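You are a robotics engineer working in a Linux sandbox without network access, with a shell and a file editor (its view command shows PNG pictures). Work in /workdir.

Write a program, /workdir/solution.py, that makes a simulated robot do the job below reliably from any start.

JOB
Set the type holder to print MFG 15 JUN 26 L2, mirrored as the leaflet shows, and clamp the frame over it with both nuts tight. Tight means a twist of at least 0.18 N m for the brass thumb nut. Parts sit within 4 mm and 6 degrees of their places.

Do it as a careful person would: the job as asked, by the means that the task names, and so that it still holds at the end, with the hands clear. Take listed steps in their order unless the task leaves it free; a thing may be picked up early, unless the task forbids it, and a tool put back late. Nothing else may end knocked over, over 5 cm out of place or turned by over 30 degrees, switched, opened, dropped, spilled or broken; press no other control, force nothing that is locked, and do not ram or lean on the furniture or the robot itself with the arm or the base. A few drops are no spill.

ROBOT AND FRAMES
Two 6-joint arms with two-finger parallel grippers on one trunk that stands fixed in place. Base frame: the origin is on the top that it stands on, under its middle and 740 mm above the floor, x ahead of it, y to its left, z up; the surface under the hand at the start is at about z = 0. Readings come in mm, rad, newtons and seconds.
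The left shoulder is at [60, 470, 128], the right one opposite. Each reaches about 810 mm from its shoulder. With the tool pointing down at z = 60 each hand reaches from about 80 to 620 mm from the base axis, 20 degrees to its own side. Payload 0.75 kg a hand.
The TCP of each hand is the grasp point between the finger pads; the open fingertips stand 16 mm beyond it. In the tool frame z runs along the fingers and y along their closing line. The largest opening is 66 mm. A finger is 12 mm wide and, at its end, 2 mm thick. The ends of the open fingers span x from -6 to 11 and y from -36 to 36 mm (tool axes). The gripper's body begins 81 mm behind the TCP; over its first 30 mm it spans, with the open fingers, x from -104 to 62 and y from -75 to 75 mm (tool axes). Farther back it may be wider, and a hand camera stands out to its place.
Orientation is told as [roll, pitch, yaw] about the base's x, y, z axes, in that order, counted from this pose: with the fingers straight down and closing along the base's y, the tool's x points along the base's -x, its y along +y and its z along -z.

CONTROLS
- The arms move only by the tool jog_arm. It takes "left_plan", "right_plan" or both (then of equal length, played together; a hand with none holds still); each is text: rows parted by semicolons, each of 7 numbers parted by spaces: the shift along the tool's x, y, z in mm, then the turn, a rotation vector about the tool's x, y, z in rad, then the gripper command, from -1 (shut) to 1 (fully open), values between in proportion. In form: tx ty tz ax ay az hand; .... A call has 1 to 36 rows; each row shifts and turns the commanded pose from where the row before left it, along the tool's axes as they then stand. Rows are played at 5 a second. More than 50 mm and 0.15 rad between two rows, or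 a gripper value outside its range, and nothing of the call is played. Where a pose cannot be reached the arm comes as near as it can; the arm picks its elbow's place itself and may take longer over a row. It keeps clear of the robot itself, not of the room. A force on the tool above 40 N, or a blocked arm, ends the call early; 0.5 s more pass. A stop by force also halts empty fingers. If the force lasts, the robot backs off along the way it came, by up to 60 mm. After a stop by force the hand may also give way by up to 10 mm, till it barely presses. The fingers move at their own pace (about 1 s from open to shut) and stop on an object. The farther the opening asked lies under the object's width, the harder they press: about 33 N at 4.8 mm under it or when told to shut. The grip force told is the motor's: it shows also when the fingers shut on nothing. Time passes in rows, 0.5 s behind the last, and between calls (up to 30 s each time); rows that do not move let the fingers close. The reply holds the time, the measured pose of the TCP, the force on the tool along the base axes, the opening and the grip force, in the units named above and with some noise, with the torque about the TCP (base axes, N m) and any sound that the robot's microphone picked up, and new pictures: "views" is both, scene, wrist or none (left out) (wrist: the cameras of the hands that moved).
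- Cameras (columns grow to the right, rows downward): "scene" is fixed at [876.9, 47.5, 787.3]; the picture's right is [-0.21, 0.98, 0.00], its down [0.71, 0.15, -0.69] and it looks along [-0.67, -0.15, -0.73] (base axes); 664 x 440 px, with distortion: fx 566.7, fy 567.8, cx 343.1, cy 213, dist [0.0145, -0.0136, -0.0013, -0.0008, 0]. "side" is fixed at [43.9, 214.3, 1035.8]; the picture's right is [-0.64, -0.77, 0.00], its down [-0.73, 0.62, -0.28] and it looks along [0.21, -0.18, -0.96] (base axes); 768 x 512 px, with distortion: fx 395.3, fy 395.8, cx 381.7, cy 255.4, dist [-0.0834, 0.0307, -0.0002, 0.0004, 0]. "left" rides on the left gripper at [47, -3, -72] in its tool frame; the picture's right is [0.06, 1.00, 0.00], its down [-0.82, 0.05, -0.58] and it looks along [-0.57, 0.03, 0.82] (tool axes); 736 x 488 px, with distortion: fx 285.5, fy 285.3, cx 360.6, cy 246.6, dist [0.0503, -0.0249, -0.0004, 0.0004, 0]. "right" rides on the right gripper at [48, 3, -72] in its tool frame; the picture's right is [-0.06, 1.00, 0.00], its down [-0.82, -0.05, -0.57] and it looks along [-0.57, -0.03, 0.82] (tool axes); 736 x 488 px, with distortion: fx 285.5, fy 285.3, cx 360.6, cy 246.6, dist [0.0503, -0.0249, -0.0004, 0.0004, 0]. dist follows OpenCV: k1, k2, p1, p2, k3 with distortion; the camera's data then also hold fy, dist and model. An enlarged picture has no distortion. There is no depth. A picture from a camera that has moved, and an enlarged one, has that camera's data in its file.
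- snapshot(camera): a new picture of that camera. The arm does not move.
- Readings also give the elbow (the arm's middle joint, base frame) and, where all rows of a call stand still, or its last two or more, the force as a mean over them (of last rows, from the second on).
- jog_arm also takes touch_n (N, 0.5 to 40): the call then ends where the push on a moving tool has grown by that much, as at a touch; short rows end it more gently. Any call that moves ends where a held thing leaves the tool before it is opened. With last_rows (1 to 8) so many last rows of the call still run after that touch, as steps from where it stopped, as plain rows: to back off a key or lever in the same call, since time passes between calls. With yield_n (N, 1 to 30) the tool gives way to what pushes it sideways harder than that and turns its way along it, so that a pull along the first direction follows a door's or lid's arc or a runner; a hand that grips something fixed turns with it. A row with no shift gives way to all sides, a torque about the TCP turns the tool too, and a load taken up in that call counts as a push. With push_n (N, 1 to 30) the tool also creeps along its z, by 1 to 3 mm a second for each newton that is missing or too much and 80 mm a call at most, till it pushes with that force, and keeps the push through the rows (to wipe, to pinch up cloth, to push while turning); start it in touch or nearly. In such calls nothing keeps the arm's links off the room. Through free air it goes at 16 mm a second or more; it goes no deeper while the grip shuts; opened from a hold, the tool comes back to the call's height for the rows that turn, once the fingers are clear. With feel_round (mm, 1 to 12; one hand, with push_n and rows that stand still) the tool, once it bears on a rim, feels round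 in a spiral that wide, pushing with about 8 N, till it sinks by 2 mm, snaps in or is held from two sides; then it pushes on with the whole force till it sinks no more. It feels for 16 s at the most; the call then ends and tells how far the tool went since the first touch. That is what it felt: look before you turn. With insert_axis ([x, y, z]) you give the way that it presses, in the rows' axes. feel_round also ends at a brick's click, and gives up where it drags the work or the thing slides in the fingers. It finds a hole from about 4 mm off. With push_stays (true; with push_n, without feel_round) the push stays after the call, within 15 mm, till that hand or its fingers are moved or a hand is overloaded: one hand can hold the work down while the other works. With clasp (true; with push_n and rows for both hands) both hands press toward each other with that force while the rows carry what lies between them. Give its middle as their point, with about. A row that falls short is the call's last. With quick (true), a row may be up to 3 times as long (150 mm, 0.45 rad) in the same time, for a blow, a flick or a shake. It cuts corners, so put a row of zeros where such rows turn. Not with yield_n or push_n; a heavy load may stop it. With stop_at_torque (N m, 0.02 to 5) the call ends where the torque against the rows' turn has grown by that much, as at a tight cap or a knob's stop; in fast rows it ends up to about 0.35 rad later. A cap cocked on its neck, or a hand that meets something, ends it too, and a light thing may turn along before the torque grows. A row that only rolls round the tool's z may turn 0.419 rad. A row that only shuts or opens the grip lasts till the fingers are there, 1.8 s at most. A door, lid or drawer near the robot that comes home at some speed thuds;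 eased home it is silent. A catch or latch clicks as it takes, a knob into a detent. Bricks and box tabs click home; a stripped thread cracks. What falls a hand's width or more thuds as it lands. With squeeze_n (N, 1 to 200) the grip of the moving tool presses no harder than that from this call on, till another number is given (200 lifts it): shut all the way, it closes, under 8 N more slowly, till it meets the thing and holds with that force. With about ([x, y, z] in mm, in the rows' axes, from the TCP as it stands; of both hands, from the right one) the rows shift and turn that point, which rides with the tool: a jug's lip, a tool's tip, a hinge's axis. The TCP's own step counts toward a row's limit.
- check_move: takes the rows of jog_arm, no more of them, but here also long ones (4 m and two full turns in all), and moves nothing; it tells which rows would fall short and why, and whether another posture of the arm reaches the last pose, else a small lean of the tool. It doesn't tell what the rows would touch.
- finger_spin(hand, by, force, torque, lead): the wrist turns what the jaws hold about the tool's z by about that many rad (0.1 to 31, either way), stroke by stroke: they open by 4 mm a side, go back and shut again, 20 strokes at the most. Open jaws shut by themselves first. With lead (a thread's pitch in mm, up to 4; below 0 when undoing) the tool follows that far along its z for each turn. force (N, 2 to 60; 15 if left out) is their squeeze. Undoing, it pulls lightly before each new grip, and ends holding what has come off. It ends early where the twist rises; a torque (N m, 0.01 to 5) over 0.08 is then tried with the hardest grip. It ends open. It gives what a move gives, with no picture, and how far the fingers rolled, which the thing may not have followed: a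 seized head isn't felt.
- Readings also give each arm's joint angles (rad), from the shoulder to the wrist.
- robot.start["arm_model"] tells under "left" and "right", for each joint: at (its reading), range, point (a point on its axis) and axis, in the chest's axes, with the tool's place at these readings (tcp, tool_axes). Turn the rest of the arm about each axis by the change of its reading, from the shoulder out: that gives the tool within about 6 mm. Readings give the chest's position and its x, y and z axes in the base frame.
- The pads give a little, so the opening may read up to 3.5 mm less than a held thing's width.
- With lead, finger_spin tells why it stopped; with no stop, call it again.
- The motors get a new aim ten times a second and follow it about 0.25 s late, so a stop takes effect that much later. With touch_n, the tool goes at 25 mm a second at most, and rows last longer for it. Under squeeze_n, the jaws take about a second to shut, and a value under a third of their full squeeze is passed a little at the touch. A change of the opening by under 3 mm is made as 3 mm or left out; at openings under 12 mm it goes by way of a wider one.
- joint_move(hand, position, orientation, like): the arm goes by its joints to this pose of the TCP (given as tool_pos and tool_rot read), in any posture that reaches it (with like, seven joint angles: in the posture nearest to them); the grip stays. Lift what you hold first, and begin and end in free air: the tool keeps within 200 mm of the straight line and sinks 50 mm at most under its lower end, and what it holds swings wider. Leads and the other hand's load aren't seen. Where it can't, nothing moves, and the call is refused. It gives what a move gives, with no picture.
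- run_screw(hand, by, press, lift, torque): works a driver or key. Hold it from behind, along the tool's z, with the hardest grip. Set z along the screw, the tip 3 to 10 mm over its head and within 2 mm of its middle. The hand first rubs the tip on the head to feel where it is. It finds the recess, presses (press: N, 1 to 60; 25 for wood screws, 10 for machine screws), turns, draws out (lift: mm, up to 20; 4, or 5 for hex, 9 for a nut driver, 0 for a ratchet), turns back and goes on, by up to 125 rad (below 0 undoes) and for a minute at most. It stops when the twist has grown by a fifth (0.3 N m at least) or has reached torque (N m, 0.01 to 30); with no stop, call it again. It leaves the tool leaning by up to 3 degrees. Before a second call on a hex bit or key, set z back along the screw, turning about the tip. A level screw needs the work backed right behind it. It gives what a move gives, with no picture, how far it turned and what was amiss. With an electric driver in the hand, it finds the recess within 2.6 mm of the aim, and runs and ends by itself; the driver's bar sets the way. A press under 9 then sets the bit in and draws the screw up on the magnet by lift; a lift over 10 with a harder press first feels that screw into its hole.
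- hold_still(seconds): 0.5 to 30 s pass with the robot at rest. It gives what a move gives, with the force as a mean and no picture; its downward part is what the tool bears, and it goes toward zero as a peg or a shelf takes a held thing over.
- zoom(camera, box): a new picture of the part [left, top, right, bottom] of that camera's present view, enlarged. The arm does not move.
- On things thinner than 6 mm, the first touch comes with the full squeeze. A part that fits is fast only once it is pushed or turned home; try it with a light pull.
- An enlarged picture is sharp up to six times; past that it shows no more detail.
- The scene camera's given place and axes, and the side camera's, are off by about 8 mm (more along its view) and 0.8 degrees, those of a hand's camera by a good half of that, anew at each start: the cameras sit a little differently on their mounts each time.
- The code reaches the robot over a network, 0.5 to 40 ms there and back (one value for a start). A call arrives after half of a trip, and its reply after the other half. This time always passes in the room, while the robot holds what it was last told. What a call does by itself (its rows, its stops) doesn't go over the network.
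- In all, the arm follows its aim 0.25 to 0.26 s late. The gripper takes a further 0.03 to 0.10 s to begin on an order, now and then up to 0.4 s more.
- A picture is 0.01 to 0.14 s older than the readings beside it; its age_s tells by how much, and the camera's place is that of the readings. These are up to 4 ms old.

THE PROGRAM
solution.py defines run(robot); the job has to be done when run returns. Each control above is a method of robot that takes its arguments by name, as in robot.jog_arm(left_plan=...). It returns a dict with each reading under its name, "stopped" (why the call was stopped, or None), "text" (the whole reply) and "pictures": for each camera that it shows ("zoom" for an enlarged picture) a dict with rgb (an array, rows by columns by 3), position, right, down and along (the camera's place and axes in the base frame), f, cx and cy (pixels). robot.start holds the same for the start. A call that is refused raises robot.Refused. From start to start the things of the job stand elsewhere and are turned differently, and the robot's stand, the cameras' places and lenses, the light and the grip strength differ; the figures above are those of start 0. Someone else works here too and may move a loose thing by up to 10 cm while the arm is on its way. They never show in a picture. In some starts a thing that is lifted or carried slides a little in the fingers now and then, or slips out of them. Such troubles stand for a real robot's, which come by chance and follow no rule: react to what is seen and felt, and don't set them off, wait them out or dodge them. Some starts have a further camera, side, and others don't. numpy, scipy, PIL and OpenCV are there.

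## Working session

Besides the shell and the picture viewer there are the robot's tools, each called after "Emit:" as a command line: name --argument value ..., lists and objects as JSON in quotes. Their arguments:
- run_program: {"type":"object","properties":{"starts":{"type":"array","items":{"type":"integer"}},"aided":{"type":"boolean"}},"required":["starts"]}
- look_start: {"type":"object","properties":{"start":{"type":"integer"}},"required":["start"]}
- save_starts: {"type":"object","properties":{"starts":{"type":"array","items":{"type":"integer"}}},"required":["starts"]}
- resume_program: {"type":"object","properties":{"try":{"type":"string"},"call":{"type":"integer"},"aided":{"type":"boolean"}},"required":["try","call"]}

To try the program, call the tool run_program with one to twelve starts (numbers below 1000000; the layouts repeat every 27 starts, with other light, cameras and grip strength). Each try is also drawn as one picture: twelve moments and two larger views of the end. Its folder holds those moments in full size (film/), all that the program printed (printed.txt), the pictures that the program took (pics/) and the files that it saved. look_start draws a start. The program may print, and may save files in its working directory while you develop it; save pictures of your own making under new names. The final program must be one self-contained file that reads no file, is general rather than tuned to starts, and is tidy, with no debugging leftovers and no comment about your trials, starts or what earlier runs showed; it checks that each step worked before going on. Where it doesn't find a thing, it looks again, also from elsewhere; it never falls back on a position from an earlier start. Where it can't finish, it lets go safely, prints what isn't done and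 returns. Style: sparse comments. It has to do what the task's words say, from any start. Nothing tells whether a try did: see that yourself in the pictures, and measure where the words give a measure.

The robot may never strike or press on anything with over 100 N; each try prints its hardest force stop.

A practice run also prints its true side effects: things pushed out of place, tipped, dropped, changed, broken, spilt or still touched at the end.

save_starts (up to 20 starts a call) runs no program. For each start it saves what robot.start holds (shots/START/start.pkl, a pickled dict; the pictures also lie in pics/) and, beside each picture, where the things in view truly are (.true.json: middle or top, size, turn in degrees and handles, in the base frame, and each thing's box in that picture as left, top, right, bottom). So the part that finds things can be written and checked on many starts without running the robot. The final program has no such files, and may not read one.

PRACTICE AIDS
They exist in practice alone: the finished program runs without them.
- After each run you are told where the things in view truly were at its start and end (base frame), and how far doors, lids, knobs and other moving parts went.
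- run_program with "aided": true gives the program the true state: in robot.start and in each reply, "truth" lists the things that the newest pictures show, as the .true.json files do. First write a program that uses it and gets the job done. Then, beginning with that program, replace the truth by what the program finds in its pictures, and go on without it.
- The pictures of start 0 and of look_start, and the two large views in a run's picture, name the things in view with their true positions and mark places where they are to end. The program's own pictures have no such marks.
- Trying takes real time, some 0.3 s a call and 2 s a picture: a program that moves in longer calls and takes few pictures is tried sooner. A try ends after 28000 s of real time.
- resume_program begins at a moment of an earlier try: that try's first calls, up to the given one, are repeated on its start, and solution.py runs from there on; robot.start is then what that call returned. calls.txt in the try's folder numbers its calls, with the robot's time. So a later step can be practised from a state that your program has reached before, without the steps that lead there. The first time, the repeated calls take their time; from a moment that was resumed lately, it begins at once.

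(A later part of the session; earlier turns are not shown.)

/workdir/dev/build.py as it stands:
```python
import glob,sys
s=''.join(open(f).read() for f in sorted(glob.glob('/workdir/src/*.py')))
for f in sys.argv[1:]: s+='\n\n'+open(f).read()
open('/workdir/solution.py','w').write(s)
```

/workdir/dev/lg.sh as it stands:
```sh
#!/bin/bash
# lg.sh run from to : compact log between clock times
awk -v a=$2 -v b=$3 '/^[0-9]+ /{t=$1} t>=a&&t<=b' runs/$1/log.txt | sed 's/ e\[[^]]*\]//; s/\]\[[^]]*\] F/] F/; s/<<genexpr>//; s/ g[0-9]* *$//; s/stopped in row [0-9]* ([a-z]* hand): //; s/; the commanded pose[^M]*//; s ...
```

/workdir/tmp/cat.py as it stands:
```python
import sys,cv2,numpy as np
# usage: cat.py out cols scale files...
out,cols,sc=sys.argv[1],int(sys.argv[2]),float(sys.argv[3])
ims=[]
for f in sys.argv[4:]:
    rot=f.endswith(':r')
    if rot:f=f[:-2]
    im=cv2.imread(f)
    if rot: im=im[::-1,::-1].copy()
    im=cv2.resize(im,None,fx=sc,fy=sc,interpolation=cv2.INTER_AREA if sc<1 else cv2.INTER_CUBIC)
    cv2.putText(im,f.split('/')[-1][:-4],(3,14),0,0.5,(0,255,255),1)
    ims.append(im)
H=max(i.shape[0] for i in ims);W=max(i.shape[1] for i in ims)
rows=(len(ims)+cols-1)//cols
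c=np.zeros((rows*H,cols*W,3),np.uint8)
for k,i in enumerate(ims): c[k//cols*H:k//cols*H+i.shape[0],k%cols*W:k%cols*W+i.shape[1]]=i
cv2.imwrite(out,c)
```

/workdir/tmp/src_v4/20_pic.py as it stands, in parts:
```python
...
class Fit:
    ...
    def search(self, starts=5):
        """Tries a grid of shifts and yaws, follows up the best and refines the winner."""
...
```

```bash
cd /workdir && cat > dev/tight.py <<'E'
import sys,re,glob
for r in sorted(glob.glob('/workdir/runs/'+sys.argv[1]+'*')):
    out=[];cur=[];seated=False;last=None
    for l in open(r+'/log.txt'):
        if 'spin<stroke' in l:
            g=re.search(r' w([\d.]+) g(\d+)',l);w=float(g.group(1))
            if w>30: continue
            m=re.search(r'M\[[^,]*, [^,]*, ([^]]*)\]',l)
            if 'STOP' in l: seated=True;cur.append(('T' if 'torque' in l else 'F')+m.group(1))
            elif seated: cur.append('slip')
            last=g.group(2)
        if l.startswith('gap') and cur: out.append(f"g{last} "+' '.join(cur)+' gap '+l[4:8]);cur=[];seated=False
    print(r.split('_')[-1],' | '.join(out))
E
python3 dev/tight.py 044
```

```text
start14 g30 T-0.28 T-0.25 gap 2.52 | g31 T-0.35 T0.03 gap 1.89
start21 g33 T-0.28 slip T-0.27 gap 1.88 | g33 T-0.21 T-0.19 gap 2.69
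start24 g33 T-0.25 T-0.06 gap 1.30 | g32 T-0.24 T-0.2 gap 2.31
start26 g28 T-0.2 slip slip slip T-0.02 gap 2.12 | g29 T-0.25 T-0.19 gap 2.23
start41 g24 T-0.25 T-0.08 gap 2.46 | g24 T-0.27 slip slip slip slip T-0.17 gap 3.60
start43 g33 T-0.19 slip T-0.22 gap 1.99 | g33 T-0.3 T-0.05 gap 1.06
start45 g33 T-0.4 T-0.28 gap 1.23 | g32 T-0.23 slip T-0.27 gap 1.73
start47 g25 T-0.19 T-0.24 gap 2.17 | g26 T-0.32 slip slip slip slip T-0.18 gap 1.40
start49 g33 T-0.25 T-0.15 gap 1.95 | g33 T-0.35 T0.01 gap 1.41
start52 g25 T-0.22 T-0.18 gap 2.74 | g25 T-0.36 slip slip slip T-0.25 gap 3.55
start55 g33 T-0.23 T-0.24 gap 3.07 | g33 T-0.26 slip T-0.24 gap 2.42
start8 g33 T-0.18 T-0.2 gap 1.29 | g33 T-0.28 slip T-0.25 gap 2.06
```

```bash
cd /workdir && python3 dev/build.py dev/debug.py
```

```text
(no output)
```

Emit:
run_program --starts '[74,50,54,56,57,58,59,60,61,63,67,69]'

```text
start 74: the program ran to its end; ended at 866 s after 507 calls; force stops 0; side effects: none; picture: runs/046_start74/film.png
truly, at the start (base frame, mm): mfg type middle [276.0, 292.0, 19.0], turned -63.0 degrees; figure one type middle [202.0, 189.0, 19.0], turned -63.0 degrees; figure five type middle [278.0, 163.0, 19.0], turned -63.0 degrees; june type middle [200.0, 318.0, 19.0], turned -63.0 degrees; figure two type middle [150.0, 293.0, 19.0], turned -63.0 degrees; figure six type middle [328.0, 188.0, 19.0], turned -63.0 degrees; letter l type middle [226.0, 266.0, 19.0], turned -63.0 degrees; figure two type middle [302.0, 240.0, 19.0], turned -63.0 degrees; clamp frame middle [208.0, -388.0, 17.0], turned -76.0 degrees; brass thumb nut middle [182.0, -165.0, 6.0], turned 142.0 degrees; brass thumb nut middle [369.0, -287.0, 6.0], turned 176.0 degrees; leaflet middle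 [535.0, -105.0, 133.0], turned -93.0 degrees; july type middle [252.0, 215.0, 19.0], turned -63.0 degrees; exp type middle [229.0, 138.0, 19.0], turned -63.0 degrees; type case middle [239.0, 240.0, 6.0], turned -63.0 degrees; figure seven type middle [176.0, 241.0, 19.0], turned -63.0 degrees
truly, at the end (base frame, mm): mfg type middle [235.0, -111.0, 39.0], turned -90.0 degrees; figure one type middle [235.0, -86.0, 39.0], turned -90.0 degrees; figure five type middle [235.0, -72.0, 39.0], turned -90.0 degrees; june type middle [235.0, -47.0, 39.0], turned -90.0 degrees; figure two type middle [235.0, -22.0, 39.0], turned -90.0 degrees; figure six type middle [235.0, -8.0, 39.0], turned -90.0 degrees; letter l type middle [235.0, 6.0, 39.0], turned -90.0 degrees; figure two type middle [235.0, 20.0, 39.0], turned -90.0 degrees; clamp frame middle [235.0, -49.0, 39.0], turned -90.0 degrees; brass thumb nut middle [235.0, 62.0, 47.0], turned -59.0 degrees; brass thumb nut middle [235.0, -162.0, 47.0], turned 108.0 degrees; figure three type middle [250.0, 343.0, 19.0], turned -63.0 degrees; frame rest middle [209.0, -388.0, 7.0], turned -76.0 degrees; figure seven type middle [176.0, 241.0, 19.0], turned -63.0 degrees; july type middle [252.0, 215.0, 19.0], turned -63.0 degrees; type case middle [239.0, 240.0, 6.0], turned -63.0 degrees

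start 50: the program ran to its end; ended at 972 s after 532 calls; force stops 0; side effects: none; picture: runs/046_start50/film.png
truly, at the start (base frame, mm): mfg type middle [293.0, 303.0, 19.0], turned -78.0 degrees; figure one type middle [195.0, 223.0, 19.0], turned -78.0 degrees; figure five type middle [261.0, 178.0, 19.0], turned -78.0 degrees; june type middle [226.0, 348.0, 19.0], turned -78.0 degrees; figure two type middle [171.0, 337.0, 19.0], turned -78.0 degrees; figure six type middle [316.0, 189.0, 19.0], turned -78.0 degrees; letter l type middle [238.0, 292.0, 19.0], turned -78.0 degrees; figure two type middle [304.0, 246.0, 19.0], turned -78.0 degrees; clamp frame middle [311.0, -355.0, 17.0], turned -73.0 degrees; brass thumb nut middle [203.0, -210.0, 6.0], turned 92.0 degrees; brass thumb nut middle [315.0, -159.0, 6.0], turned 62.0 degrees; exp type middle [207.0, 167.0, 19.0], turned -78.0 degrees; figure three type middle [281.0, 360.0, 19.0], turned -78.0 degrees; july type middle [250.0, 235.0, 19.0], turned -78.0 degrees; leaflet middle [538.0, -67.0, 133.0], turned -92.0 degrees; type case middle [244.0, 263.0, 6.0], turned -78.0 degrees
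truly, at the end (base frame, mm): mfg type middle [235.0, -111.0, 39.0], turned -90.0 degrees; figure one type middle [235.0, -86.0, 39.0], turned -90.0 degrees; figure five type middle [235.0, -72.0, 39.0], turned -90.0 degrees; june type middle [235.0, -47.0, 39.0], turned -90.0 degrees; figure two type middle [235.0, -22.0, 39.0], turned -90.0 degrees; figure six type middle [235.0, -8.0, 39.0], turned -90.0 degrees; letter l type middle [235.0, 6.0, 39.0], turned -90.0 degrees; figure two type middle [235.0, 20.0, 39.0], turned -90.0 degrees; clamp frame middle [236.0, -50.0, 39.0], turned -90.0 degrees; brass thumb nut middle [235.0, -162.0, 47.0], turned -179.0 degrees; brass thumb nut middle [235.0, 62.0, 47.0], turned -141.0 degrees; figure three type middle [281.0, 360.0, 19.0], turned -78.0 degrees; figure seven type middle [183.0, 280.0, 19.0], turned -78.0 degrees; july type middle [250.0, 235.0, 19.0], turned -78.0 degrees; frame rest middle [311.0, -355.0, 7.0], turned -73.0 degrees; type case middle [244.0, 263.0, 6.0], turned -78.0 degrees

start 54: the program ran to its end; ended at 930 s after 495 calls; force stops 0; side effects: none; picture: runs/046_start54/film.png
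truly, at the start (base frame, mm): mfg type middle [237.0, 238.0, 19.0], turned -81.0 degrees; figure one type middle [135.0, 163.0, 19.0], turned -81.0 degrees; figure five type middle [200.0, 114.0, 19.0], turned -81.0 degrees; june type middle [173.0, 286.0, 19.0], turned -81.0 degrees; figure two type middle [117.0, 278.0, 19.0], turned -81.0 degrees; figure six type middle [255.0, 123.0, 19.0], turned -81.0 degrees; letter l type middle [182.0, 229.0, 19.0], turned -81.0 degrees; figure two type middle [246.0, 180.0, 19.0], turned -81.0 degrees; clamp frame middle [365.0, -339.0, 17.0], turned -101.0 degrees; brass thumb nut middle [167.0, -305.0, 6.0], turned 48.0 degrees; brass thumb nut middle [260.0, -358.0, 6.0], turned 91.0 degrees; july type middle [191.0, 172.0, 19.0], turned -81.0 degrees; figure three type middle [228.0, 295.0, 19.0], turned -81.0 degrees; type case middle [186.0, 200.0, 6.0], turned -81.0 degrees; exp type middle [144.0, 106.0, 19.0], turned -81.0 degrees; leaflet middle [524.0, 52.0, 133.0], turned -105.0 degrees
truly, at the end (base frame, mm): mfg type middle [285.0, -111.0, 39.0], turned -90.0 degrees; figure one type middle [285.0, -86.0, 39.0], turned -90.0 degrees; figure five type middle [285.0, -72.0, 39.0], turned -90.0 degrees; june type middle [285.0, -47.0, 39.0], turned -90.0 degrees; figure two type middle [285.0, 20.0, 39.0], turned -90.0 degrees; figure six type middle [285.0, -8.0, 39.0], turned -90.0 degrees; letter l type middle [285.0, 6.0, 39.0], turned -90.0 degrees; figure two type middle [285.0, -22.0, 39.0], turned -90.0 degrees; clamp frame middle [284.0, -51.0, 39.0], turned -90.0 degrees; brass thumb nut middle [285.0, 62.0, 47.0], turned 126.0 degrees; brass thumb nut middle [285.0, -162.0, 47.0], turned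 169.0 degrees; figure three type middle [228.0, 295.0, 19.0], turned -81.0 degrees; frame rest middle [365.0, -339.0, 7.0], turned -101.0 degrees; figure seven type middle [126.0, 220.0, 19.0], turned -81.0 degrees; type case middle [186.0, 200.0, 6.0], turned -81.0 degrees; july type middle [191.0, 172.0, 19.0], turned -81.0 degrees

start 56: the program ran to its end; ended at 975 s after 539 calls; force stops 0; side effects: none; picture: runs/046_start56/film.png
truly, at the start (base frame, mm): mfg type middle [317.0, 302.0, 19.0], turned -104.0 degrees; figure one type middle [195.0, 273.0, 19.0], turned -104.0 degrees; figure five type middle [234.0, 203.0, 19.0], turned -104.0 degrees; june type middle [278.0, 372.0, 19.0], turned -104.0 degrees; figure two type middle [223.0, 386.0, 19.0], turned -104.0 degrees; figure six type middle [289.0, 189.0, 19.0], turned -104.0 degrees; letter l type middle [263.0, 316.0, 19.0], turned -104.0 degrees; figure two type middle [303.0, 245.0, 19.0], turned -104.0 degrees; clamp frame middle [252.0, -351.0, 17.0], turned -74.0 degrees; brass thumb nut middle [150.0, 26.0, 6.0], turned -95.0 degrees; brass thumb nut middle [345.0, -379.0, 6.0], turned 29.0 degrees; leaflet middle [480.0, -97.0, 133.0], turned -84.0 degrees; july type middle [249.0, 259.0, 19.0], turned -104.0 degrees; figure three type middle [332.0, 358.0, 19.0], turned -104.0 degrees; type case middle [256.0, 287.0, 6.0], turned -104.0 degrees; figure seven type middle [209.0, 329.0, 19.0], turned -104.0 degrees
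truly, at the end (base frame, mm): mfg type middle [235.0, -111.0, 39.0], turned -90.0 degrees; figure one type middle [235.0, -86.0, 39.0], turned -90.0 degrees; figure five type middle [235.0, -72.0, 39.0], turned -90.0 degrees; june type middle [235.0, -47.0, 39.0], turned -90.0 degrees; figure two type middle [235.0, -22.0, 39.0], turned -90.0 degrees; figure six type middle [235.0, -8.0, 39.0], turned -90.0 degrees; letter l type middle [235.0, 6.0, 39.0], turned -90.0 degrees; figure two type middle [235.0, 21.0, 39.0], turned -90.0 degrees; clamp frame middle [235.0, -51.0, 39.0], turned -90.0 degrees; brass thumb nut middle [235.0, 62.0, 47.0], turned -90.0 degrees; brass thumb nut middle [235.0, -162.0, 47.0], turned 28.0 degrees; figure seven type middle [209.0, 329.0, 19.0], turned -104.0 degrees; july type middle [249.0, 259.0, 19.0], turned -104.0 degrees; frame rest middle [252.0, -351.0, 7.0], turned -74.0 degrees; type case middle [256.0, 287.0, 6.0], turned -104.0 degrees; figure three type middle [332.0, 358.0, 19.0], turned -104.0 degrees
832  the nut isn't down on the frame
850  the nut isn't on its stud
872  the nut isn't on its stud
911  the nut isn't down on the frame
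929  the nut isn't on its stud

start 57: the program ran to its end; ended at 904 s after 472 calls; force stops 0; side effects: none; picture: runs/046_start57/film.png
truly, at the start (base frame, mm): mfg type middle [346.0, 297.0, 19.0], turned -97.0 degrees; figure one type middle [228.0, 253.0, 19.0], turned -97.0 degrees; figure five type middle [276.0, 188.0, 19.0], turned -97.0 degrees; june type middle [297.0, 361.0, 19.0], turned -97.0 degrees; figure two type middle [242.0, 368.0, 19.0], turned -97.0 degrees; figure six type middle [332.0, 181.0, 19.0], turned -97.0 degrees; letter l type middle [290.0, 303.0, 19.0], turned -97.0 degrees; figure two type middle [339.0, 239.0, 19.0], turned -97.0 degrees; clamp frame middle [311.0, -349.0, 17.0], turned -59.0 degrees; brass thumb nut middle [339.0, -58.0, 6.0], turned 25.0 degrees; brass thumb nut middle [341.0, -112.0, 6.0], turned 76.0 degrees; frame rest middle [311.0, -349.0, 7.0], turned -59.0 degrees; sealed box carton middle [600.0, -440.0, 65.0], turned -86.0 degrees; july type middle [283.0, 246.0, 19.0], turned -97.0 degrees; figure seven type middle [235.0, 310.0, 19.0], turned -97.0 degrees; figure three type middle [353.0, 354.0, 19.0], turned -97.0 degrees
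truly, at the end (base frame, mm): mfg type middle [285.0, -61.0, 39.0], turned -90.0 degrees; figure one type middle [285.0, -36.0, 39.0], turned -90.0 degrees; figure five type middle [285.0, -22.0, 39.0], turned -90.0 degrees; june type middle [285.0, 3.0, 39.0], turned -90.0 degrees; figure two type middle [285.0, 28.0, 39.0], turned -90.0 degrees; figure six type middle [285.0, 42.0, 39.0], turned -90.0 degrees; letter l type middle [285.0, 56.0, 39.0], turned -90.0 degrees; figure two type middle [285.0, 70.0, 39.0], turned -90.0 degrees; clamp frame middle [285.0, -1.0, 39.0], turned -90.0 degrees; brass thumb nut middle [285.0, 112.0, 47.0], turned -95.0 degrees; brass thumb nut middle [285.0, -112.0, 47.0], turned -10.0 degrees; figure seven type middle [235.0, 310.0, 19.0], turned -97.0 degrees; july type middle [283.0, 246.0, 19.0], turned -97.0 degrees; frame rest middle [312.0, -348.0, 7.0], turned -59.0 degrees; type case middle [287.0, 275.0, 6.0], turned -97.0 degrees; figure three type middle [353.0, 354.0, 19.0], turned -97.0 degrees

start 58: the program ran to its end; ended at 996 s after 547 calls; force stops 0; side effects: none; picture: runs/046_start58/film.png
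truly, at the start (base frame, mm): mfg type middle [279.0, 246.0, 19.0], turned -111.0 degrees; figure one type middle [153.0, 231.0, 19.0], turned -111.0 degrees; figure five type middle [185.0, 157.0, 19.0], turned -111.0 degrees; june type middle [247.0, 320.0, 19.0], turned -111.0 degrees; figure two type middle [194.0, 339.0, 19.0], turned -111.0 degrees; figure six type middle [238.0, 137.0, 19.0], turned -111.0 degrees; letter l type middle [226.0, 266.0, 19.0], turned -111.0 degrees; figure two type middle [258.0, 192.0, 19.0], turned -111.0 degrees; clamp frame middle [346.0, -339.0, 17.0], turned -115.0 degrees; brass thumb nut middle [378.0, 47.0, 6.0], turned 79.0 degrees; brass thumb nut middle [236.0, -249.0, 6.0], turned 74.0 degrees; figure three type middle [299.0, 300.0, 19.0], turned -111.0 degrees; july type middle [206.0, 211.0, 19.0], turned -111.0 degrees; type case middle [216.0, 238.0, 6.0], turned -111.0 degrees; figure seven type middle [174.0, 285.0, 19.0], turned -111.0 degrees; exp type middle [133.0, 177.0, 19.0], turned -111.0 degrees
truly, at the end (base frame, mm): mfg type middle [285.0, -111.0, 39.0], turned -90.0 degrees; figure one type middle [285.0, -86.0, 39.0], turned -90.0 degrees; figure five type middle [285.0, -72.0, 39.0], turned -90.0 degrees; june type middle [285.0, -47.0, 39.0], turned -90.0 degrees; figure two type middle [285.0, -22.0, 39.0], turned -90.0 degrees; figure six type middle [285.0, -8.0, 39.0], turned -90.0 degrees; letter l type middle [285.0, 6.0, 39.0], turned -90.0 degrees; figure two type middle [285.0, 22.0, 39.0], turned -90.0 degrees; clamp frame middle [286.0, -49.0, 39.0], turned -90.0 degrees; brass thumb nut middle [285.0, 62.0, 47.0], turned 68.0 degrees; brass thumb nut middle [285.0, -162.0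, 47.0], turned -151.0 degrees; figure three type middle [299.0, 300.0, 19.0], turned -111.0 degrees; figure seven type middle [174.0, 285.0, 19.0], turned -111.0 degrees; frame rest middle [345.0, -339.0, 7.0], turned -115.0 degrees; july type middle [206.0, 211.0, 19.0], turned -111.0 degrees; type case middle [216.0, 238.0, 6.0], turned -111.0 degrees
672  the nut wasn't seen clearly

start 59: the program ran to its end; ended at 989 s after 605 calls; force stops 0; side effects: none; picture: runs/046_start59/film.png
truly, at the start (base frame, mm): mfg type middle [212.0, 273.0, 19.0], turned -60.0 degrees; figure one type middle [144.0, 167.0, 19.0], turned -60.0 degrees; figure five type middle [221.0, 145.0, 19.0], turned -60.0 degrees; june type middle [134.0, 295.0, 19.0], turned -60.0 degrees; figure two type middle [86.0, 267.0, 19.0], turned -60.0 degrees; figure six type middle [270.0, 173.0, 19.0], turned -60.0 degrees; letter l type middle [163.0, 245.0, 19.0], turned -60.0 degrees; figure two type middle [241.0, 223.0, 19.0], turned -60.0 degrees; clamp frame middle [402.0, -374.0, 17.0], turned -78.0 degrees; brass thumb nut middle [399.0, -24.0, 6.0], turned -3.0 degrees; brass thumb nut middle [167.0, -397.0, 6.0], turned 172.0 degrees; july type middle [192.0, 195.0, 19.0], turned -60.0 degrees; exp type middle [173.0, 117.0, 19.0], turned -60.0 degrees; type case middle [178.0, 220.0, 6.0], turned -60.0 degrees; leaflet middle [595.0, -35.0, 133.0], turned -90.0 degrees; figure seven type middle [115.0, 217.0, 19.0], turned -60.0 degrees
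truly, at the end (base frame, mm): mfg type middle [285.0, -111.0, 39.0], turned -90.0 degrees; figure one type middle [285.0, -86.0, 39.0], turned -90.0 degrees; figure five type middle [285.0, -72.0, 39.0], turned -90.0 degrees; june type middle [285.0, -47.0, 39.0], turned -90.0 degrees; figure two type middle [285.0, 20.0, 39.0], turned -90.0 degrees; figure six type middle [285.0, -8.0, 39.0], turned -90.0 degrees; letter l type middle [285.0, 6.0, 39.0], turned -90.0 degrees; figure two type middle [285.0, -22.0, 39.0], turned -90.0 degrees; clamp frame middle [284.0, -51.0, 39.0], turned -90.0 degrees; brass thumb nut middle [285.0, 62.0, 47.0], turned -24.0 degrees; brass thumb nut middle [285.0, -162.0, 47.0], turned -55.0 degrees; figure three type middle [183.0, 323.0, 19.0], turned -60.0 degrees; july type middle [192.0, 195.0, 19.0], turned -60.0 degrees; type case middle [178.0, 220.0, 6.0], turned -60.0 degrees; figure seven type middle [115.0, 217.0, 19.0], turned -60.0 degrees; frame rest middle [402.0, -375.0, 7.0], turned -78.0 degrees

start 60: the program ran to its end; ended at 956 s after 558 calls; force stops 0; side effects: none; picture: runs/046_start60/film.png
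truly, at the start (base frame, mm): mfg type middle [332.0, 339.0, 19.0], turned -107.0 degrees; figure one type middle [208.0, 317.0, 19.0], turned -107.0 degrees; figure five type middle [244.0, 245.0, 19.0], turned -107.0 degrees; june type middle [295.0, 411.0, 19.0], turned -107.0 degrees; figure two type middle [242.0, 428.0, 19.0], turned -107.0 degrees; figure six type middle [298.0, 228.0, 19.0], turned -107.0 degrees; letter l type middle [278.0, 356.0, 19.0], turned -107.0 degrees; figure two type middle [315.0, 284.0, 19.0], turned -107.0 degrees; clamp frame middle [334.0, -257.0, 17.0], turned -110.0 degrees; brass thumb nut middle [194.0, -76.0, 6.0], turned 152.0 degrees; brass thumb nut middle [152.0, -356.0, 6.0], turned 0.0 degrees; figure three type middle [349.0, 395.0, 19.0], turned -107.0 degrees; leaflet middle [560.0, 23.0, 133.0], turned -83.0 degrees; july type middle [261.0, 300.0, 19.0], turned -107.0 degrees; type case middle [270.0, 328.0, 6.0], turned -107.0 degrees; figure seven type middle [225.0, 372.0, 19.0], turned -107.0 degrees
truly, at the end (base frame, mm): mfg type middle [285.0, -61.0, 39.0], turned -90.0 degrees; figure one type middle [285.0, -36.0, 39.0], turned -90.0 degrees; figure five type middle [285.0, -22.0, 39.0], turned -90.0 degrees; june type middle [285.0, 3.0, 39.0], turned -90.0 degrees; figure two type middle [285.0, 28.0, 39.0], turned -90.0 degrees; figure six type middle [285.0, 42.0, 39.0], turned -90.0 degrees; letter l type middle [285.0, 57.0, 39.0], turned -90.0 degrees; figure two type middle [285.0, 71.0, 39.0], turned -90.0 degrees; clamp frame middle [285.0, -1.0, 39.0], turned -90.0 degrees; brass thumb nut middle [285.0, 112.0, 47.0], turned -99.0 degrees; brass thumb nut middle [285.0, -112.0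, 47.0], turned 107.0 degrees; july type middle [261.0, 300.0, 19.0], turned -107.0 degrees; figure seven type middle [225.0, 372.0, 19.0], turned -107.0 degrees; type case middle [270.0, 328.0, 6.0], turned -107.0 degrees; exp type middle [191.0, 261.0, 19.0], turned -107.0 degrees; figure three type middle [349.0, 395.0, 19.0], turned -107.0 degrees
684  the nut isn't where it was

start 61: the program ran to its end; ended at 935 s after 520 calls; force stops 0; side effects: none; picture: runs/046_start61/film.png
truly, at the start (base frame, mm): mfg type middle [176.0, 286.0, 19.0], turned -57.0 degrees; figure one type middle [115.0, 176.0, 19.0], turned -57.0 degrees; figure five type middle [193.0, 158.0, 19.0], turned -57.0 degrees; june type middle [98.0, 303.0, 19.0], turned -57.0 degrees; figure two type middle [51.0, 273.0, 19.0], turned -57.0 degrees; figure six type middle [240.0, 189.0, 19.0], turned -57.0 degrees; letter l type middle [130.0, 255.0, 19.0], turned -57.0 degrees; figure two type middle [208.0, 237.0, 19.0], turned -57.0 degrees; clamp frame middle [261.0, -355.0, 17.0], turned -90.0 degrees; brass thumb nut middle [127.0, -199.0, 6.0], turned 169.0 degrees; brass thumb nut middle [38.0, -216.0, 6.0], turned 31.0 degrees; leaflet middle [513.0, -34.0, 133.0], turned -81.0 degrees; exp type middle [147.0, 127.0, 19.0], turned -57.0 degrees; july type middle [161.0, 207.0, 19.0], turned -57.0 degrees; type case middle [146.0, 231.0, 6.0], turned -57.0 degrees; figure three type middle [144.0, 334.0, 19.0], turned -57.0 degrees
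truly, at the end (base frame, mm): mfg type middle [235.0, -111.0, 39.0], turned -90.0 degrees; figure one type middle [235.0, -86.0, 39.0], turned -90.0 degrees; figure five type middle [235.0, -72.0, 39.0], turned -90.0 degrees; june type middle [235.0, -47.0, 39.0], turned -90.0 degrees; figure two type middle [235.0, 20.0, 39.0], turned -90.0 degrees; figure six type middle [235.0, -8.0, 39.0], turned -90.0 degrees; letter l type middle [235.0, 6.0, 39.0], turned -90.0 degrees; figure two type middle [235.0, -22.0, 39.0], turned -90.0 degrees; clamp frame middle [235.0, -51.0, 39.0], turned -90.0 degrees; brass thumb nut middle [235.0, 62.0, 47.0], turned -95.0 degrees; brass thumb nut middle [235.0, -162.0, 47.0], turned 121.0 degrees; frame rest middle [261.0, -355.0, 7.0], turned -90.0 degrees; figure three type middle [144.0, 334.0, 19.0], turned -57.0 degrees; july type middle [161.0, 207.0, 19.0], turned -57.0 degrees; type case middle [146.0, 231.0, 6.0], turned -57.0 degrees; figure seven type middle [83.0, 224.0, 19.0], turned -57.0 degrees

start 63: the program ran to its end; ended at 913 s after 591 calls; force stops 0; side effects: none; picture: runs/046_start63/film.png
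truly, at the start (base frame, mm): mfg type middle [398.0, 330.0, 19.0], turned -83.0 degrees; figure one type middle [294.0, 258.0, 19.0], turned -83.0 degrees; figure five type middle [357.0, 208.0, 19.0], turned -83.0 degrees; june type middle [335.0, 380.0, 19.0], turned -83.0 degrees; figure two type middle [280.0, 373.0, 19.0], turned -83.0 degrees; figure six type middle [413.0, 215.0, 19.0], turned -83.0 degrees; letter l type middle [342.0, 323.0, 19.0], turned -83.0 degrees; figure two type middle [405.0, 272.0, 19.0], turned -83.0 degrees; clamp frame middle [320.0, -342.0, 17.0], turned -99.0 degrees; brass thumb nut middle [296.0, -181.0, 6.0], turned -73.0 degrees; brass thumb nut middle [159.0, -371.0, 6.0], turned -125.0 degrees; july type middle [350.0, 265.0, 19.0], turned -83.0 degrees; exp type middle [302.0, 201.0, 19.0], turned -83.0 degrees; type case middle [346.0, 294.0, 6.0], turned -83.0 degrees; figure seven type middle [287.0, 316.0, 19.0], turned -83.0 degrees; figure three type middle [391.0, 387.0, 19.0], turned -83.0 degrees
truly, at the end (base frame, mm): mfg type middle [285.0, -61.0, 39.0], turned -90.0 degrees; figure one type middle [285.0, -36.0, 39.0], turned -90.0 degrees; figure five type middle [285.0, -22.0, 39.0], turned -90.0 degrees; june type middle [285.0, 3.0, 39.0], turned -90.0 degrees; figure two type middle [285.0, 28.0, 39.0], turned -90.0 degrees; figure six type middle [285.0, 42.0, 39.0], turned -90.0 degrees; letter l type middle [285.0, 56.0, 39.0], turned -90.0 degrees; figure two type middle [285.0, 70.0, 39.0], turned -90.0 degrees; clamp frame middle [286.0, -1.0, 39.0], turned -90.0 degrees; brass thumb nut middle [301.0, 111.0, 47.0], turned 17.0 degrees; brass thumb nut middle [285.0, -112.0, 47.0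], turned 0.0 degrees; figure seven type middle [287.0, 316.0, 19.0], turned -83.0 degrees; frame rest middle [320.0, -342.0, 7.0], turned -99.0 degrees; july type middle [350.0, 265.0, 19.0], turned -83.0 degrees; type case middle [346.0, 294.0, 6.0], turned -83.0 degrees; figure three type middle [391.0, 387.0, 19.0], turned -83.0 degrees
620 take<pick SLIP [ 294. -178.   30.]
620  
693 travel<start_thread SLIP [307. 108. 119.]
693  
729  no loose nut was found
766  no loose nut was found
802  no loose nut was found
838  no loose nut was found
874  no loose nut was found
910  no loose nut was found
Not done: tightening the left nut: no loose nut was found.

start 67: the program ran to its end; ended at 961 s after 513 calls; force stops 0; side effects: none; picture: runs/046_start67/film.png
truly, at the start (base frame, mm): mfg type middle [269.0, 305.0, 19.0], turned -74.0 degrees; figure one type middle [178.0, 218.0, 19.0], turned -74.0 degrees; figure five type middle [248.0, 178.0, 19.0], turned -74.0 degrees; june type middle [199.0, 345.0, 19.0], turned -74.0 degrees; figure two type middle [145.0, 329.0, 19.0], turned -74.0 degrees; figure six type middle [301.0, 194.0, 19.0], turned -74.0 degrees; letter l type middle [215.0, 289.0, 19.0], turned -74.0 degrees; figure two type middle [285.0, 249.0, 19.0], turned -74.0 degrees; clamp frame middle [207.0, -344.0, 17.0], turned -87.0 degrees; brass thumb nut middle [314.0, -436.0, 6.0], turned 171.0 degrees; brass thumb nut middle [321.0, -183.0, 6.0], turned -36.0 degrees; figure three type middle [252.0, 361.0, 19.0], turned -74.0 degrees; july type middle [231.0, 234.0, 19.0], turned -74.0 degrees; type case middle [223.0, 261.0, 6.0], turned -74.0 degrees; figure seven type middle [161.0, 273.0, 19.0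], turned -74.0 degrees; exp type middle [194.0, 162.0, 19.0], turned -74.0 degrees
truly, at the end (base frame, mm): mfg type middle [235.0, -111.0, 39.0], turned -90.0 degrees; figure one type middle [235.0, -86.0, 39.0], turned -90.0 degrees; figure five type middle [235.0, -72.0, 39.0], turned -90.0 degrees; june type middle [235.0, -47.0, 39.0], turned -90.0 degrees; figure two type middle [235.0, -22.0, 39.0], turned -90.0 degrees; figure six type middle [235.0, -8.0, 39.0], turned -90.0 degrees; letter l type middle [235.0, 6.0, 39.0], turned -90.0 degrees; figure two type middle [235.0, 20.0, 39.0], turned -90.0 degrees; clamp frame middle [234.0, -49.0, 39.0], turned -90.0 degrees; brass thumb nut middle [235.0, -162.0, 47.0], turned 75.0 degrees; brass thumb nut middle [235.0, 62.0, 47.0], turned -23.0 degrees; figure three type middle [252.0, 361.0, 19.0], turned -74.0 degrees; frame rest middle [207.0, -344.0, 7.0], turned -87.0 degrees; july type middle [231.0, 233.0, 19.0], turned -74.0 degrees; figure seven type middle [161.0, 273.0, 19.0], turned -74.0 degrees; type case middle [223.0, 261.0, 6.0], turned -74.0 degrees

start 69: the program ran to its end; ended at 993 s after 547 calls; force stops 0; side effects: none; picture: runs/046_start69/film.png
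truly, at the start (base frame, mm): mfg type middle [317.0, 315.0, 19.0], turned -72.0 degrees; figure one type middle [228.0, 225.0, 19.0], turned -72.0 degrees; figure five type middle [300.0, 187.0, 19.0], turned -72.0 degrees; june type middle [245.0, 353.0, 19.0], turned -72.0 degrees; figure two type middle [192.0, 335.0, 19.0], turned -72.0 degrees; figure six type middle [353.0, 205.0, 19.0], turned -72.0 degrees; letter l type middle [264.0, 297.0, 19.0], turned -72.0 degrees; figure two type middle [335.0, 260.0, 19.0], turned -72.0 degrees; clamp frame middle [348.0, -352.0, 17.0], turned -82.0 degrees; brass thumb nut middle [350.0, -42.0, 6.0], turned -1.0 degrees; brass thumb nut middle [125.0, -125.0, 6.0], turned -140.0 degrees; leaflet middle [546.0, -52.0, 133.0], turned -91.0 degrees; july type middle [282.0, 242.0, 19.0], turned -72.0 degrees; type case middle [273.0, 270.0, 6.0], turned -72.0 degrees; figure three type middle [299.0, 370.0, 19.0], turned -72.0 degrees; figure seven type middle [210.0, 280.0, 19.0], turned -72.0 degrees
truly, at the end (base frame, mm): mfg type middle [235.0, -111.0, 39.0], turned -90.0 degrees; figure one type middle [235.0, -86.0, 39.0], turned -90.0 degrees; figure five type middle [235.0, -72.0, 39.0], turned -90.0 degrees; june type middle [235.0, -47.0, 39.0], turned -90.0 degrees; figure two type middle [235.0, -22.0, 39.0], turned -90.0 degrees; figure six type middle [235.0, -8.0, 39.0], turned -90.0 degrees; letter l type middle [235.0, 6.0, 39.0], turned -90.0 degrees; figure two type middle [235.0, 20.0, 39.0], turned -90.0 degrees; clamp frame middle [234.0, -51.0, 39.0], turned -90.0 degrees; brass thumb nut middle [235.0, 62.0, 47.0], turned -102.0 degrees; brass thumb nut middle [235.0, -162.0, 47.0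], turned -79.0 degrees; figure seven type middle [210.0, 280.0, 19.0], turned -72.0 degrees; figure three type middle [299.0, 370.0, 19.0], turned -72.0 degrees; july type middle [282.0, 242.0, 19.0], turned -72.0 degrees; type case middle [273.0, 270.0, 6.0], turned -72.0 degrees; frame rest middle [348.0, -352.0, 7.0], turned -82.0 degrees
379  the frame has slid in the fingers
```

```bash
cd /workdir && python3 dev/tight.py 046; dev/lg.sh 046_start56 690 980 160 | grep -E "STOP|!!!|##|gap|start_thread at|stroke<run_down|find_nuts<nut_gap|held" | cut -c1-150 | head -60
```

```text
start50 g22 T-0.1 slip slip slip slip slip T-0.15 gap 3.79 | g22 T-0.18 slip slip slip slip slip T-0.15 gap 2.29
start54 g32 T-0.12 T-0.18 gap 1.92 | g32 T-0.24 slip T-0.09 gap 2.29
start56 g30 T-0.23 slip T-0.12 gap 1.24 | g30 T-0.17 T-0.1 gap 6.03 | g30 T-0.2 slip T-0.09 gap 6.03 | g30 T-0.21 slip T-0.09 gap 4.82
start57 g33 T-0.33 T-0.23 gap 0.33 | g33 T-0.36 T-0.23 gap 2.11
start58 g28 T-0.35 slip slip slip T-0.19 gap 3.13 | g28 T-0.3 slip slip T-0.25 gap 2.01
start59 g24 T-0.17 slip slip slip T-0.16 gap 1.65 | g24 T-0.27 slip slip slip T-0.18 gap 2.28
start60 g33 T-0.17 T-0.19 gap 1.03 | g32 T-0.2 slip T-0.19 gap 1.48
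start61 g33 T-0.3 T-0.21 gap 4.60 | g32 T-0.24 T-0.16 gap 1.20
start63 g33 T-0.34 T-0.24 gap 2.14
start67 g23 T-0.18 slip slip slip slip T-0.07 gap 2.90 | g23 T-0.15 slip slip slip slip T-0.18 gap 2.52
start69 g33 T-0.27 T-0.18 gap 1.45 | g33 T-0.19 T-0.14 gap 0.96
start74 g33 T-0.26 T-0.31 gap 2.28 | g33 T-0.34 T-0.19 gap 1.59
697 l stroke<run_down at[240.7 69.8 62.9] miss[0.3 -0.7 0.9] F[4.8 -8. -0.1] w24.6
710 l stroke<run_down at[235.7 69.1 62.6] miss[0.5 1.2 0.6] F[3.9 -7.6 -2.1] w37.6
719 l stroke<run_down at[240.4 69.2 61.6] miss[0. -1.3 -0.4] F[6.5 -10.4 -0.1] w24.1
733 l stroke<run_down at[236.2 67.5 62.5] miss[1. -0.4 0.5] F[3.8 -9.4 -1.4] w38.1
742 l stroke<run_down at[240.5 69.8 62. ] miss[0.1 -0.7 -0. ] F[7.3 -10.8 -0.4] w24.6
755 l stroke<run_down at[235.6 69.2 61.7] miss[0.4 1.3 -0.3] F[3.6 -8.3 -1.9] w37.7
764 l stroke<run_down at[240.6 69.6 62.7] miss[0.2 -0.9 0.7] F[6.1 -8.3 -0.7] w24.2
777 l stroke<run_down at[235.6 67.7 62.2] miss[0.4 -0.2 0.2] F[2.4 -7.6 -2. ] w38.1
786 l stroke<run_down at[240.5 69.2 62.4] miss[0.1 -1.3 0.4] F[5.2 -9.1 0. ] w24.6
800 l stroke<run_down at[236. 67.4 61.9] miss[0.8 -0.5 -0.1] F[4.5 -9.7 -1.9] w37.6
810 l stroke<run_down at[240.4 68.6 63.3] miss[0. -1.9 1.3] F[-4.5 8.8 0.2] w24.3
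818 l spin<stroke at[238.7 63.6 63. ] miss[0. -0. -0.] F[-2.3 5.6 -3.1] w24.2 g30 STOP the torque grew by the amount askedM[-0.17, -0.08, -0.17] stopp
819 l stroke<run_down at[238.4 64.6 63.1] miss[-0.3 1. 0.1] F[-1.4 3.7 0. ] w38.1
822 l stroke<run_down at[240. 62.3 60.9] miss[0.8 -1.1 -1.1] F[-1. 2.5 2.6] w24.7
824 l spin<stroke at[238.3 63.2 61. ] miss[0. -0. -0.] F[-2.3 6.5 -3.2] w24.3 g30 STOP the torque grew by the amount askedM[-0.13, -0.01, -0.1] stoppe
832 l travel<nut_gap at[202.8 68. 126.1] miss[-1. 0.9 1.1] F[2.4 -4.9 -0.9] w38.2
 fit387 sight_holder<nut_gap s0.83 n272 d[-1.4 -3.4 -3.9][2.9 -0.8 -0.4] 
 fit388 sight_holder<nut_gap s0.83 n187 d[0. 0.2 -0. ][-0.1 0. -0.1] 
 fit389 find_nuts<nut_gap s0.65 n68 d[-1.4 -1.4 -0.3][0. -0. -0.] H:[-112. 1.6 18.7] [0. 0. 89.8]
gap 6.033624676485317
!!! the nut isn't down on the frame
## fasten -112.0
833 l travel<nut_gap at[204.2 66.5 125.3] miss[0.4 -0.7 0.3] F[4.1 -9. 0.6] w38.2
 fit390 sight_holder<nut_gap s0.86 n278 d[-0.5 0. -2. ][0.5 -0.2 -0.1] 
 fit391 sight_holder<nut_gap s0.82 n178 d[-0. -0.2 0.2][0. 0.1 -0. ] 
 fit392 find_nuts<nut_gap s0.58 n61 d[-1.6 -1.5 0.3][0.1 -0. -0. ] H:[-112.2 1.7 19.3] [0.1 0. 89.8]
gap 6.439824080772809
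842 l stroke<run_down at[241.4 65.8 62.7] miss[-1.1 -1.3 0.7] F[0.1 1.5 4. ] w38.2
850 l stroke<run_down at[238.7 70.1 62. ] miss[-1.7 -0.3 0. ] F[4.4 -8.4 -1.1] w36.5
!!! the nut isn't on its stud
## fasten -112.0
857 l travel<nut_gap at[205.5 66.6 125.1] miss[1.7 -0.5 0.1] F[2.7 -9.1 -0.7] w37.4
 fit393 sight_holder<nut_gap s0.82 n281 d[0.1 0. 0.2][-0. 0. 0.] 
 fit394 sight_holder<nut_gap s0.81 n189 d[0.1 -0.1 0.1][0.1 0. -0. ] 
 fit395 find_nuts<nut_gap s0.66 n70 d[-1. -1.3 -0.6][0. -0. -0.] H:[-112.2 2.1 18.4] [0.1 0. 89.8]
gap 6.286697856200902
864 l stroke<run_down at[243. 65. 62.3] miss[0.5 -2.1 0.3] F[3.4 -5.1 6.8] w38.4
872 l stroke<run_down at[239.8 71.7 61.8] miss[-0.6 1.3 -0.2] F[4.4 -6.4 -2.9] w36.5
!!! the nut isn't on its stud
## fasten -112.0
880 l travel<nut_gap at[205.4 66.9 126.1] miss[1.6 -0.2 1.1] F[3.4 -6.8 -1.3] w38.5
 fit396 sight_holder<nut_gap s0.90 n300 d[0.8 -1.8 3.5][0.5 0.9 0.2] 
 fit397 sight_holder<nut_gap s0.87 n190 d[0.2 -0.1 -0.2][0.1 0. -0.1] 
 fit398 find_nuts<nut_gap s0.67 n70 d[0.9 -1.5 -4.7][0. -0. -0.] H:[-112.1 3.4 14.3] [0. -0. 89.8]
gap 4.765352500525751
887 l stroke<run_down at[242.1 66.9 61.3] miss[-0.4 -0.3 -0.7] F[0.4 -1.3 2.5] w38.5
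890 l stroke<run_down at[245.8 69.4 62.5] miss[5.2 -1. 0.5] F[6.5 -8.1 0.1] w25.0
892 l spin<stroke at[248. 70.4 63.7] miss[-0. -0. -0.] F[1.2 -0.6 1.4] w24.3 g30 STOP the torque grew by the amount askedM[0.08, 0.19, -0.2] stopped i
893 l stroke<run_down at[248.3 70.2 63.7] miss[0.3 -0.2 -0. ] F[1.1 -1.5 0.2] w38.4
895 l stroke<run_down at[245.8 69.4 61.6] miss[5.3 -1.1 -0.4] F[8.3 -11.2 0.4] w25.0
899 l stroke<run_down at[245.7 68.6 62.1] miss[3.9 -0.8 0.1] F[1.2 -0.4 1.1] w37.8
902 l stroke<run_down at[246.2 69.3 64.2] miss[5.2 -0.9 2.2] F[5.5 -9.3 -1.1] w24.6
904 l spin<stroke at[248.8 70.4 64.5] miss[0. 0. -0.] F[2.4 -5.7 2.6] w24.4 g30 STOP the torque grew by the amount askedM[0.15, 0.18, -0.09] stopped i
911 l travel<nut_gap at[203.6 66.7 126.1] miss[-0.2 -0.5 1.1] F[3.1 -7.4 -0.4] w38.4
 fit399 sight_holder<nut_gap s0.86 n264 d[-1.3 1.5 -3.8][-0.5 -0.9 -0.2] 
 fit400 sight_holder<nut_gap s0.86 n178 d[-0. -0.1 0.2][0.1 -0. -0.1] 
 fit401 find_nuts<nut_gap s0.63 n67 d[-0.9 -1.3 -0.8][0.1 0. -0. ] H:[-112.2 2.1 18.2] [0. 0.1 89.8]
gap 6.031569825552083
!!! the nut isn't down on the frame
## fasten -112.0
```

```bash
cd /workdir && python3 tmp/cat.py tmp/a.png 2 0.75 runs/046_start56/ov/387.jpg runs/046_start56/ov/389.jpg runs/046_start56/ov/398.jpg runs/046_start56/ov/401.jpg; grep -h -B1 "^gap" runs/04[46]_*/log.txt | grep find_nuts | sed 's/.*nut_gap //; s/e\[[^]]*\]//; s/d\[[^]]*\]\[[^]]*\]//; s/\] \[.*/]/' | tr -s ' ' | tr '\n' ';' | cut -c1-2600
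```

```text
s0.29 n14 H:[76.9 31.6 20.5];s0.61 n64 H:[110.7 1.9 15.2];s0.61 n60 H:[-112. 1.3 15.8];s0.28 n15 H:[154.9 28.2 20.8];s0.59 n58 H:[111.7 1.8 14.9];s0.59 n63 H:[-112.2 0.6 17.5];s0.30 n20 H:[85.6 40.3 21.3];s0.61 n60 H:[-112.1 1.7 15.4];s0.47 n50 H:[111.7 0.7 16.8];s0.64 n63 H:[-112.2 1.2 16.1];s0.47 n48 H:[109.7 1. 16.6];s0.58 n62 H:[-112.2 1.4 16.9];s0.56 n58 H:[110. 1.4 15.4];s0.63 n64 H:[-112.2 0.2 16.8];s0.56 n54 H:[109.5 2.7 12.4];s0.66 n66 H:[-112.1 0.3 17.2];s0.61 n59 H:[111.4 1.9 15. ];s0.64 n64 H:[-112.1 0.9 15.9];s0.20 n13 H:[86.9 30. 20.9];s0.62 n61 H:[-111.9 1.2 15.5];s0.53 n56 H:[111.1 1.3 16.5];s0.59 n61 H:[-111.8 1.4 17.1];s0.62 n64 H:[111.2 1.9 15.6];s0.58 n62 H:[-111.3 0.8 16.8];s0.62 n62 H:[111.7 1. 15.7];s0.66 n69 H:[-112.3 1. 16.3];s0.27 n16 H:[107.7 48. 21.4];s0.63 n64 H:[-112.4 2.6 13.2];s0.58 n59 H:[111.9 1.7 15. ];s0.60 n62 H:[-112. 1.2 16.2];s0.60 n62 H:[111.8 1. 15.4];s0.65 n68 H:[-112. 1.6 18.7];s0.58 n61 H:[-112.2 1.7 19.3];s0.66 n70 H:[-112.2 2.1 18.4];s0.67 n70 H:[-112.1 3.4 14.3];s0.63 n67 H:[-112.2 2.1 18.2];s0.59 n63 H:[-112.1 1.9 18.9];s0.67 n70 H:[-112. 3.3 14.8];s0.59 n62 H:[-112.3 2.8 15.7];s0.53 n51 H:[111.6 1.4 14. ];s0.55 n56 H:[-112. 1.1 16.2];s0.58 n62 H:[111.3 1.3 16.6];s0.62 n65 H:[-112.1 0.9 16.5];s0.60 n62 H:[111.6 1.8 14.4];s0.61 n63 H:[-112.2 1. 16.4];s0.62 n61 H:[111.8 1.3 14.8];s0.59 n63 H:[-112.2 0.7 16.3];s0.62 n64 H:[111.5 1.6 17.4];s0.63 n63 H:[-112.2 0.6 16.3];s0.55 n58 H:[111.3 1.1 16. ];s0.59 n53 H:[-111.1 18. 17.2];s0.68 n61 H:[-111.2 17.3 17.6];s0.54 n49 H:[-111.3 18.3 17. ];s0.58 n52 H:[-111.4 18.6 16.1];s0.60 n54 H:[-111.2 18.2 16. ];s0.63 n57 H:[-111.2 17.5 17.8];s0.52 n55 H:[111.2 1.3 16.5];s0.69 n72 H:[-112.3 1.3 16.2];s0.51 n51 H:[111. 1.2 15.5];s0.58 n60 H:[-112.1 0.1 16.8];s0.60 n64 H:[111.7 1.2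 15.9];s0.64 n64 H:[-112.3 0.9 16.1];
```

View /workdir/tmp/a.png

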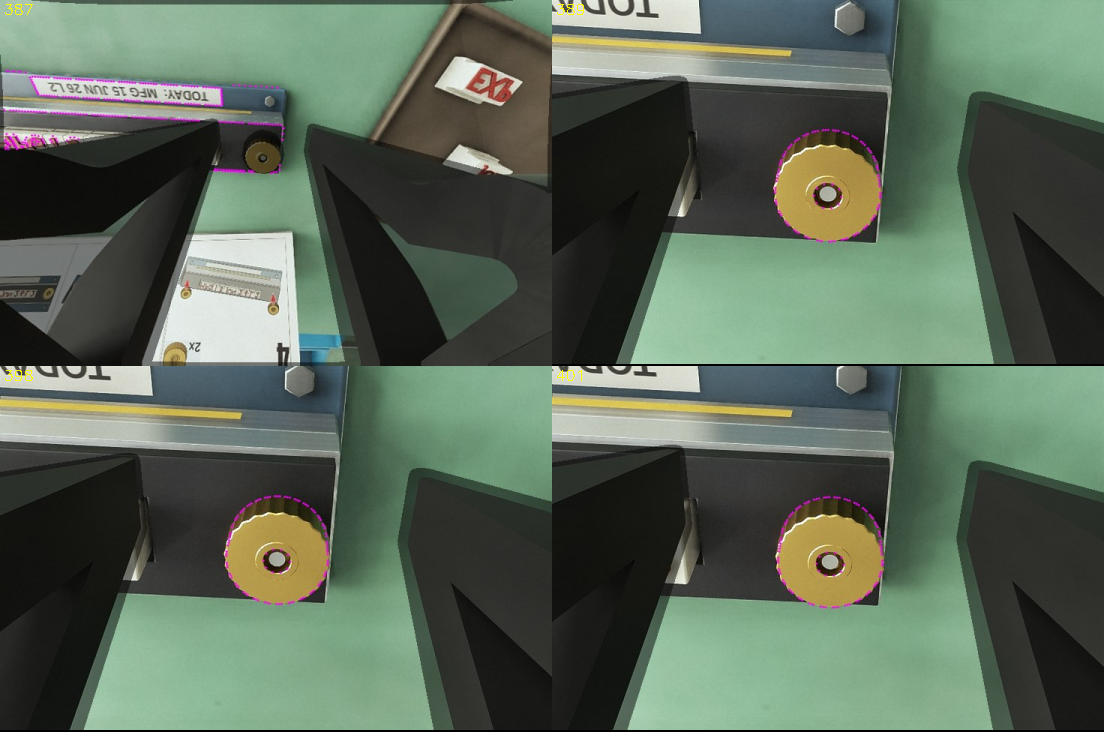

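```bash
cd /workdir && awk '/^[0-9]+ /{t=$1} t>=833&&t<=851' runs/046_start56/log.txt | grep -v " fit" | tr -s ' ' | cut -c1-330; grep -E "^[0-9]+ (84[2-9]|85[01])\.[0-9] " runs/046_start56/calls.txt
```

```text
833 l travel<nut_gap at[204.2 66.5 125.3] miss[ 0.4 -0.7 0.3][-0.2 -0.4 -0.1] F[ 4.1 -9. 0.6] w38.2 g0 
gap 6.439824080772809
836 l fasten<wrapped at[204.3 66.7 127.4] miss[0.3 0.1 0.6][ 0.1 -0.3 -0.1] F[0.1 0.7 0.5] w44.2 g0 
838 l settle<fasten at[243.3 67.1 95.9] miss[ 0.8 -0. -0.1][-0.1 0.1 0.1] F[-1.7 0.5 2.4] w44.2 g0 
839 l settle<fasten at[242.7 66.4 79.2] miss[ 0.2 -0.7 1.2][-0.1 -0.2 0.1] F[ 0.7 -1. 3.2] w44.2 g0 
840 l settle<fasten at[241.7 67.3 62.5] miss[-0.8 0.2 0.5][-0.1 -0.1 0.1] F[ 1.6 -0.8 6.3] w43.9 g0 
842 l stroke<run_down at[241.4 65.8 62.7] miss[-1.1 -1.3 0.7][-0.4 -0.3 -0.1] F[0.1 1.5 4. ] w38.2 g1 
844 l spin<stroke at[238.7 69.9 62. ] miss[-1.7 -0.5 0. ][ 0. 0.5 -0. ] F[ 3.6 -7.9 -0.4] w38.0 g1 
850 l stroke<run_down at[238.7 70.1 62. ] miss[-1.7 -0.3 0. ][-0.2 0.3 -0. ] F[ 4.4 -8.4 -1.1] w36.5 g31 
!! the nut isn't on its stud
!!! the nut isn't on its stud
451 844.1 s jog_arm
452 849.8 s jog_arm
453 851.6 s jog_arm
```

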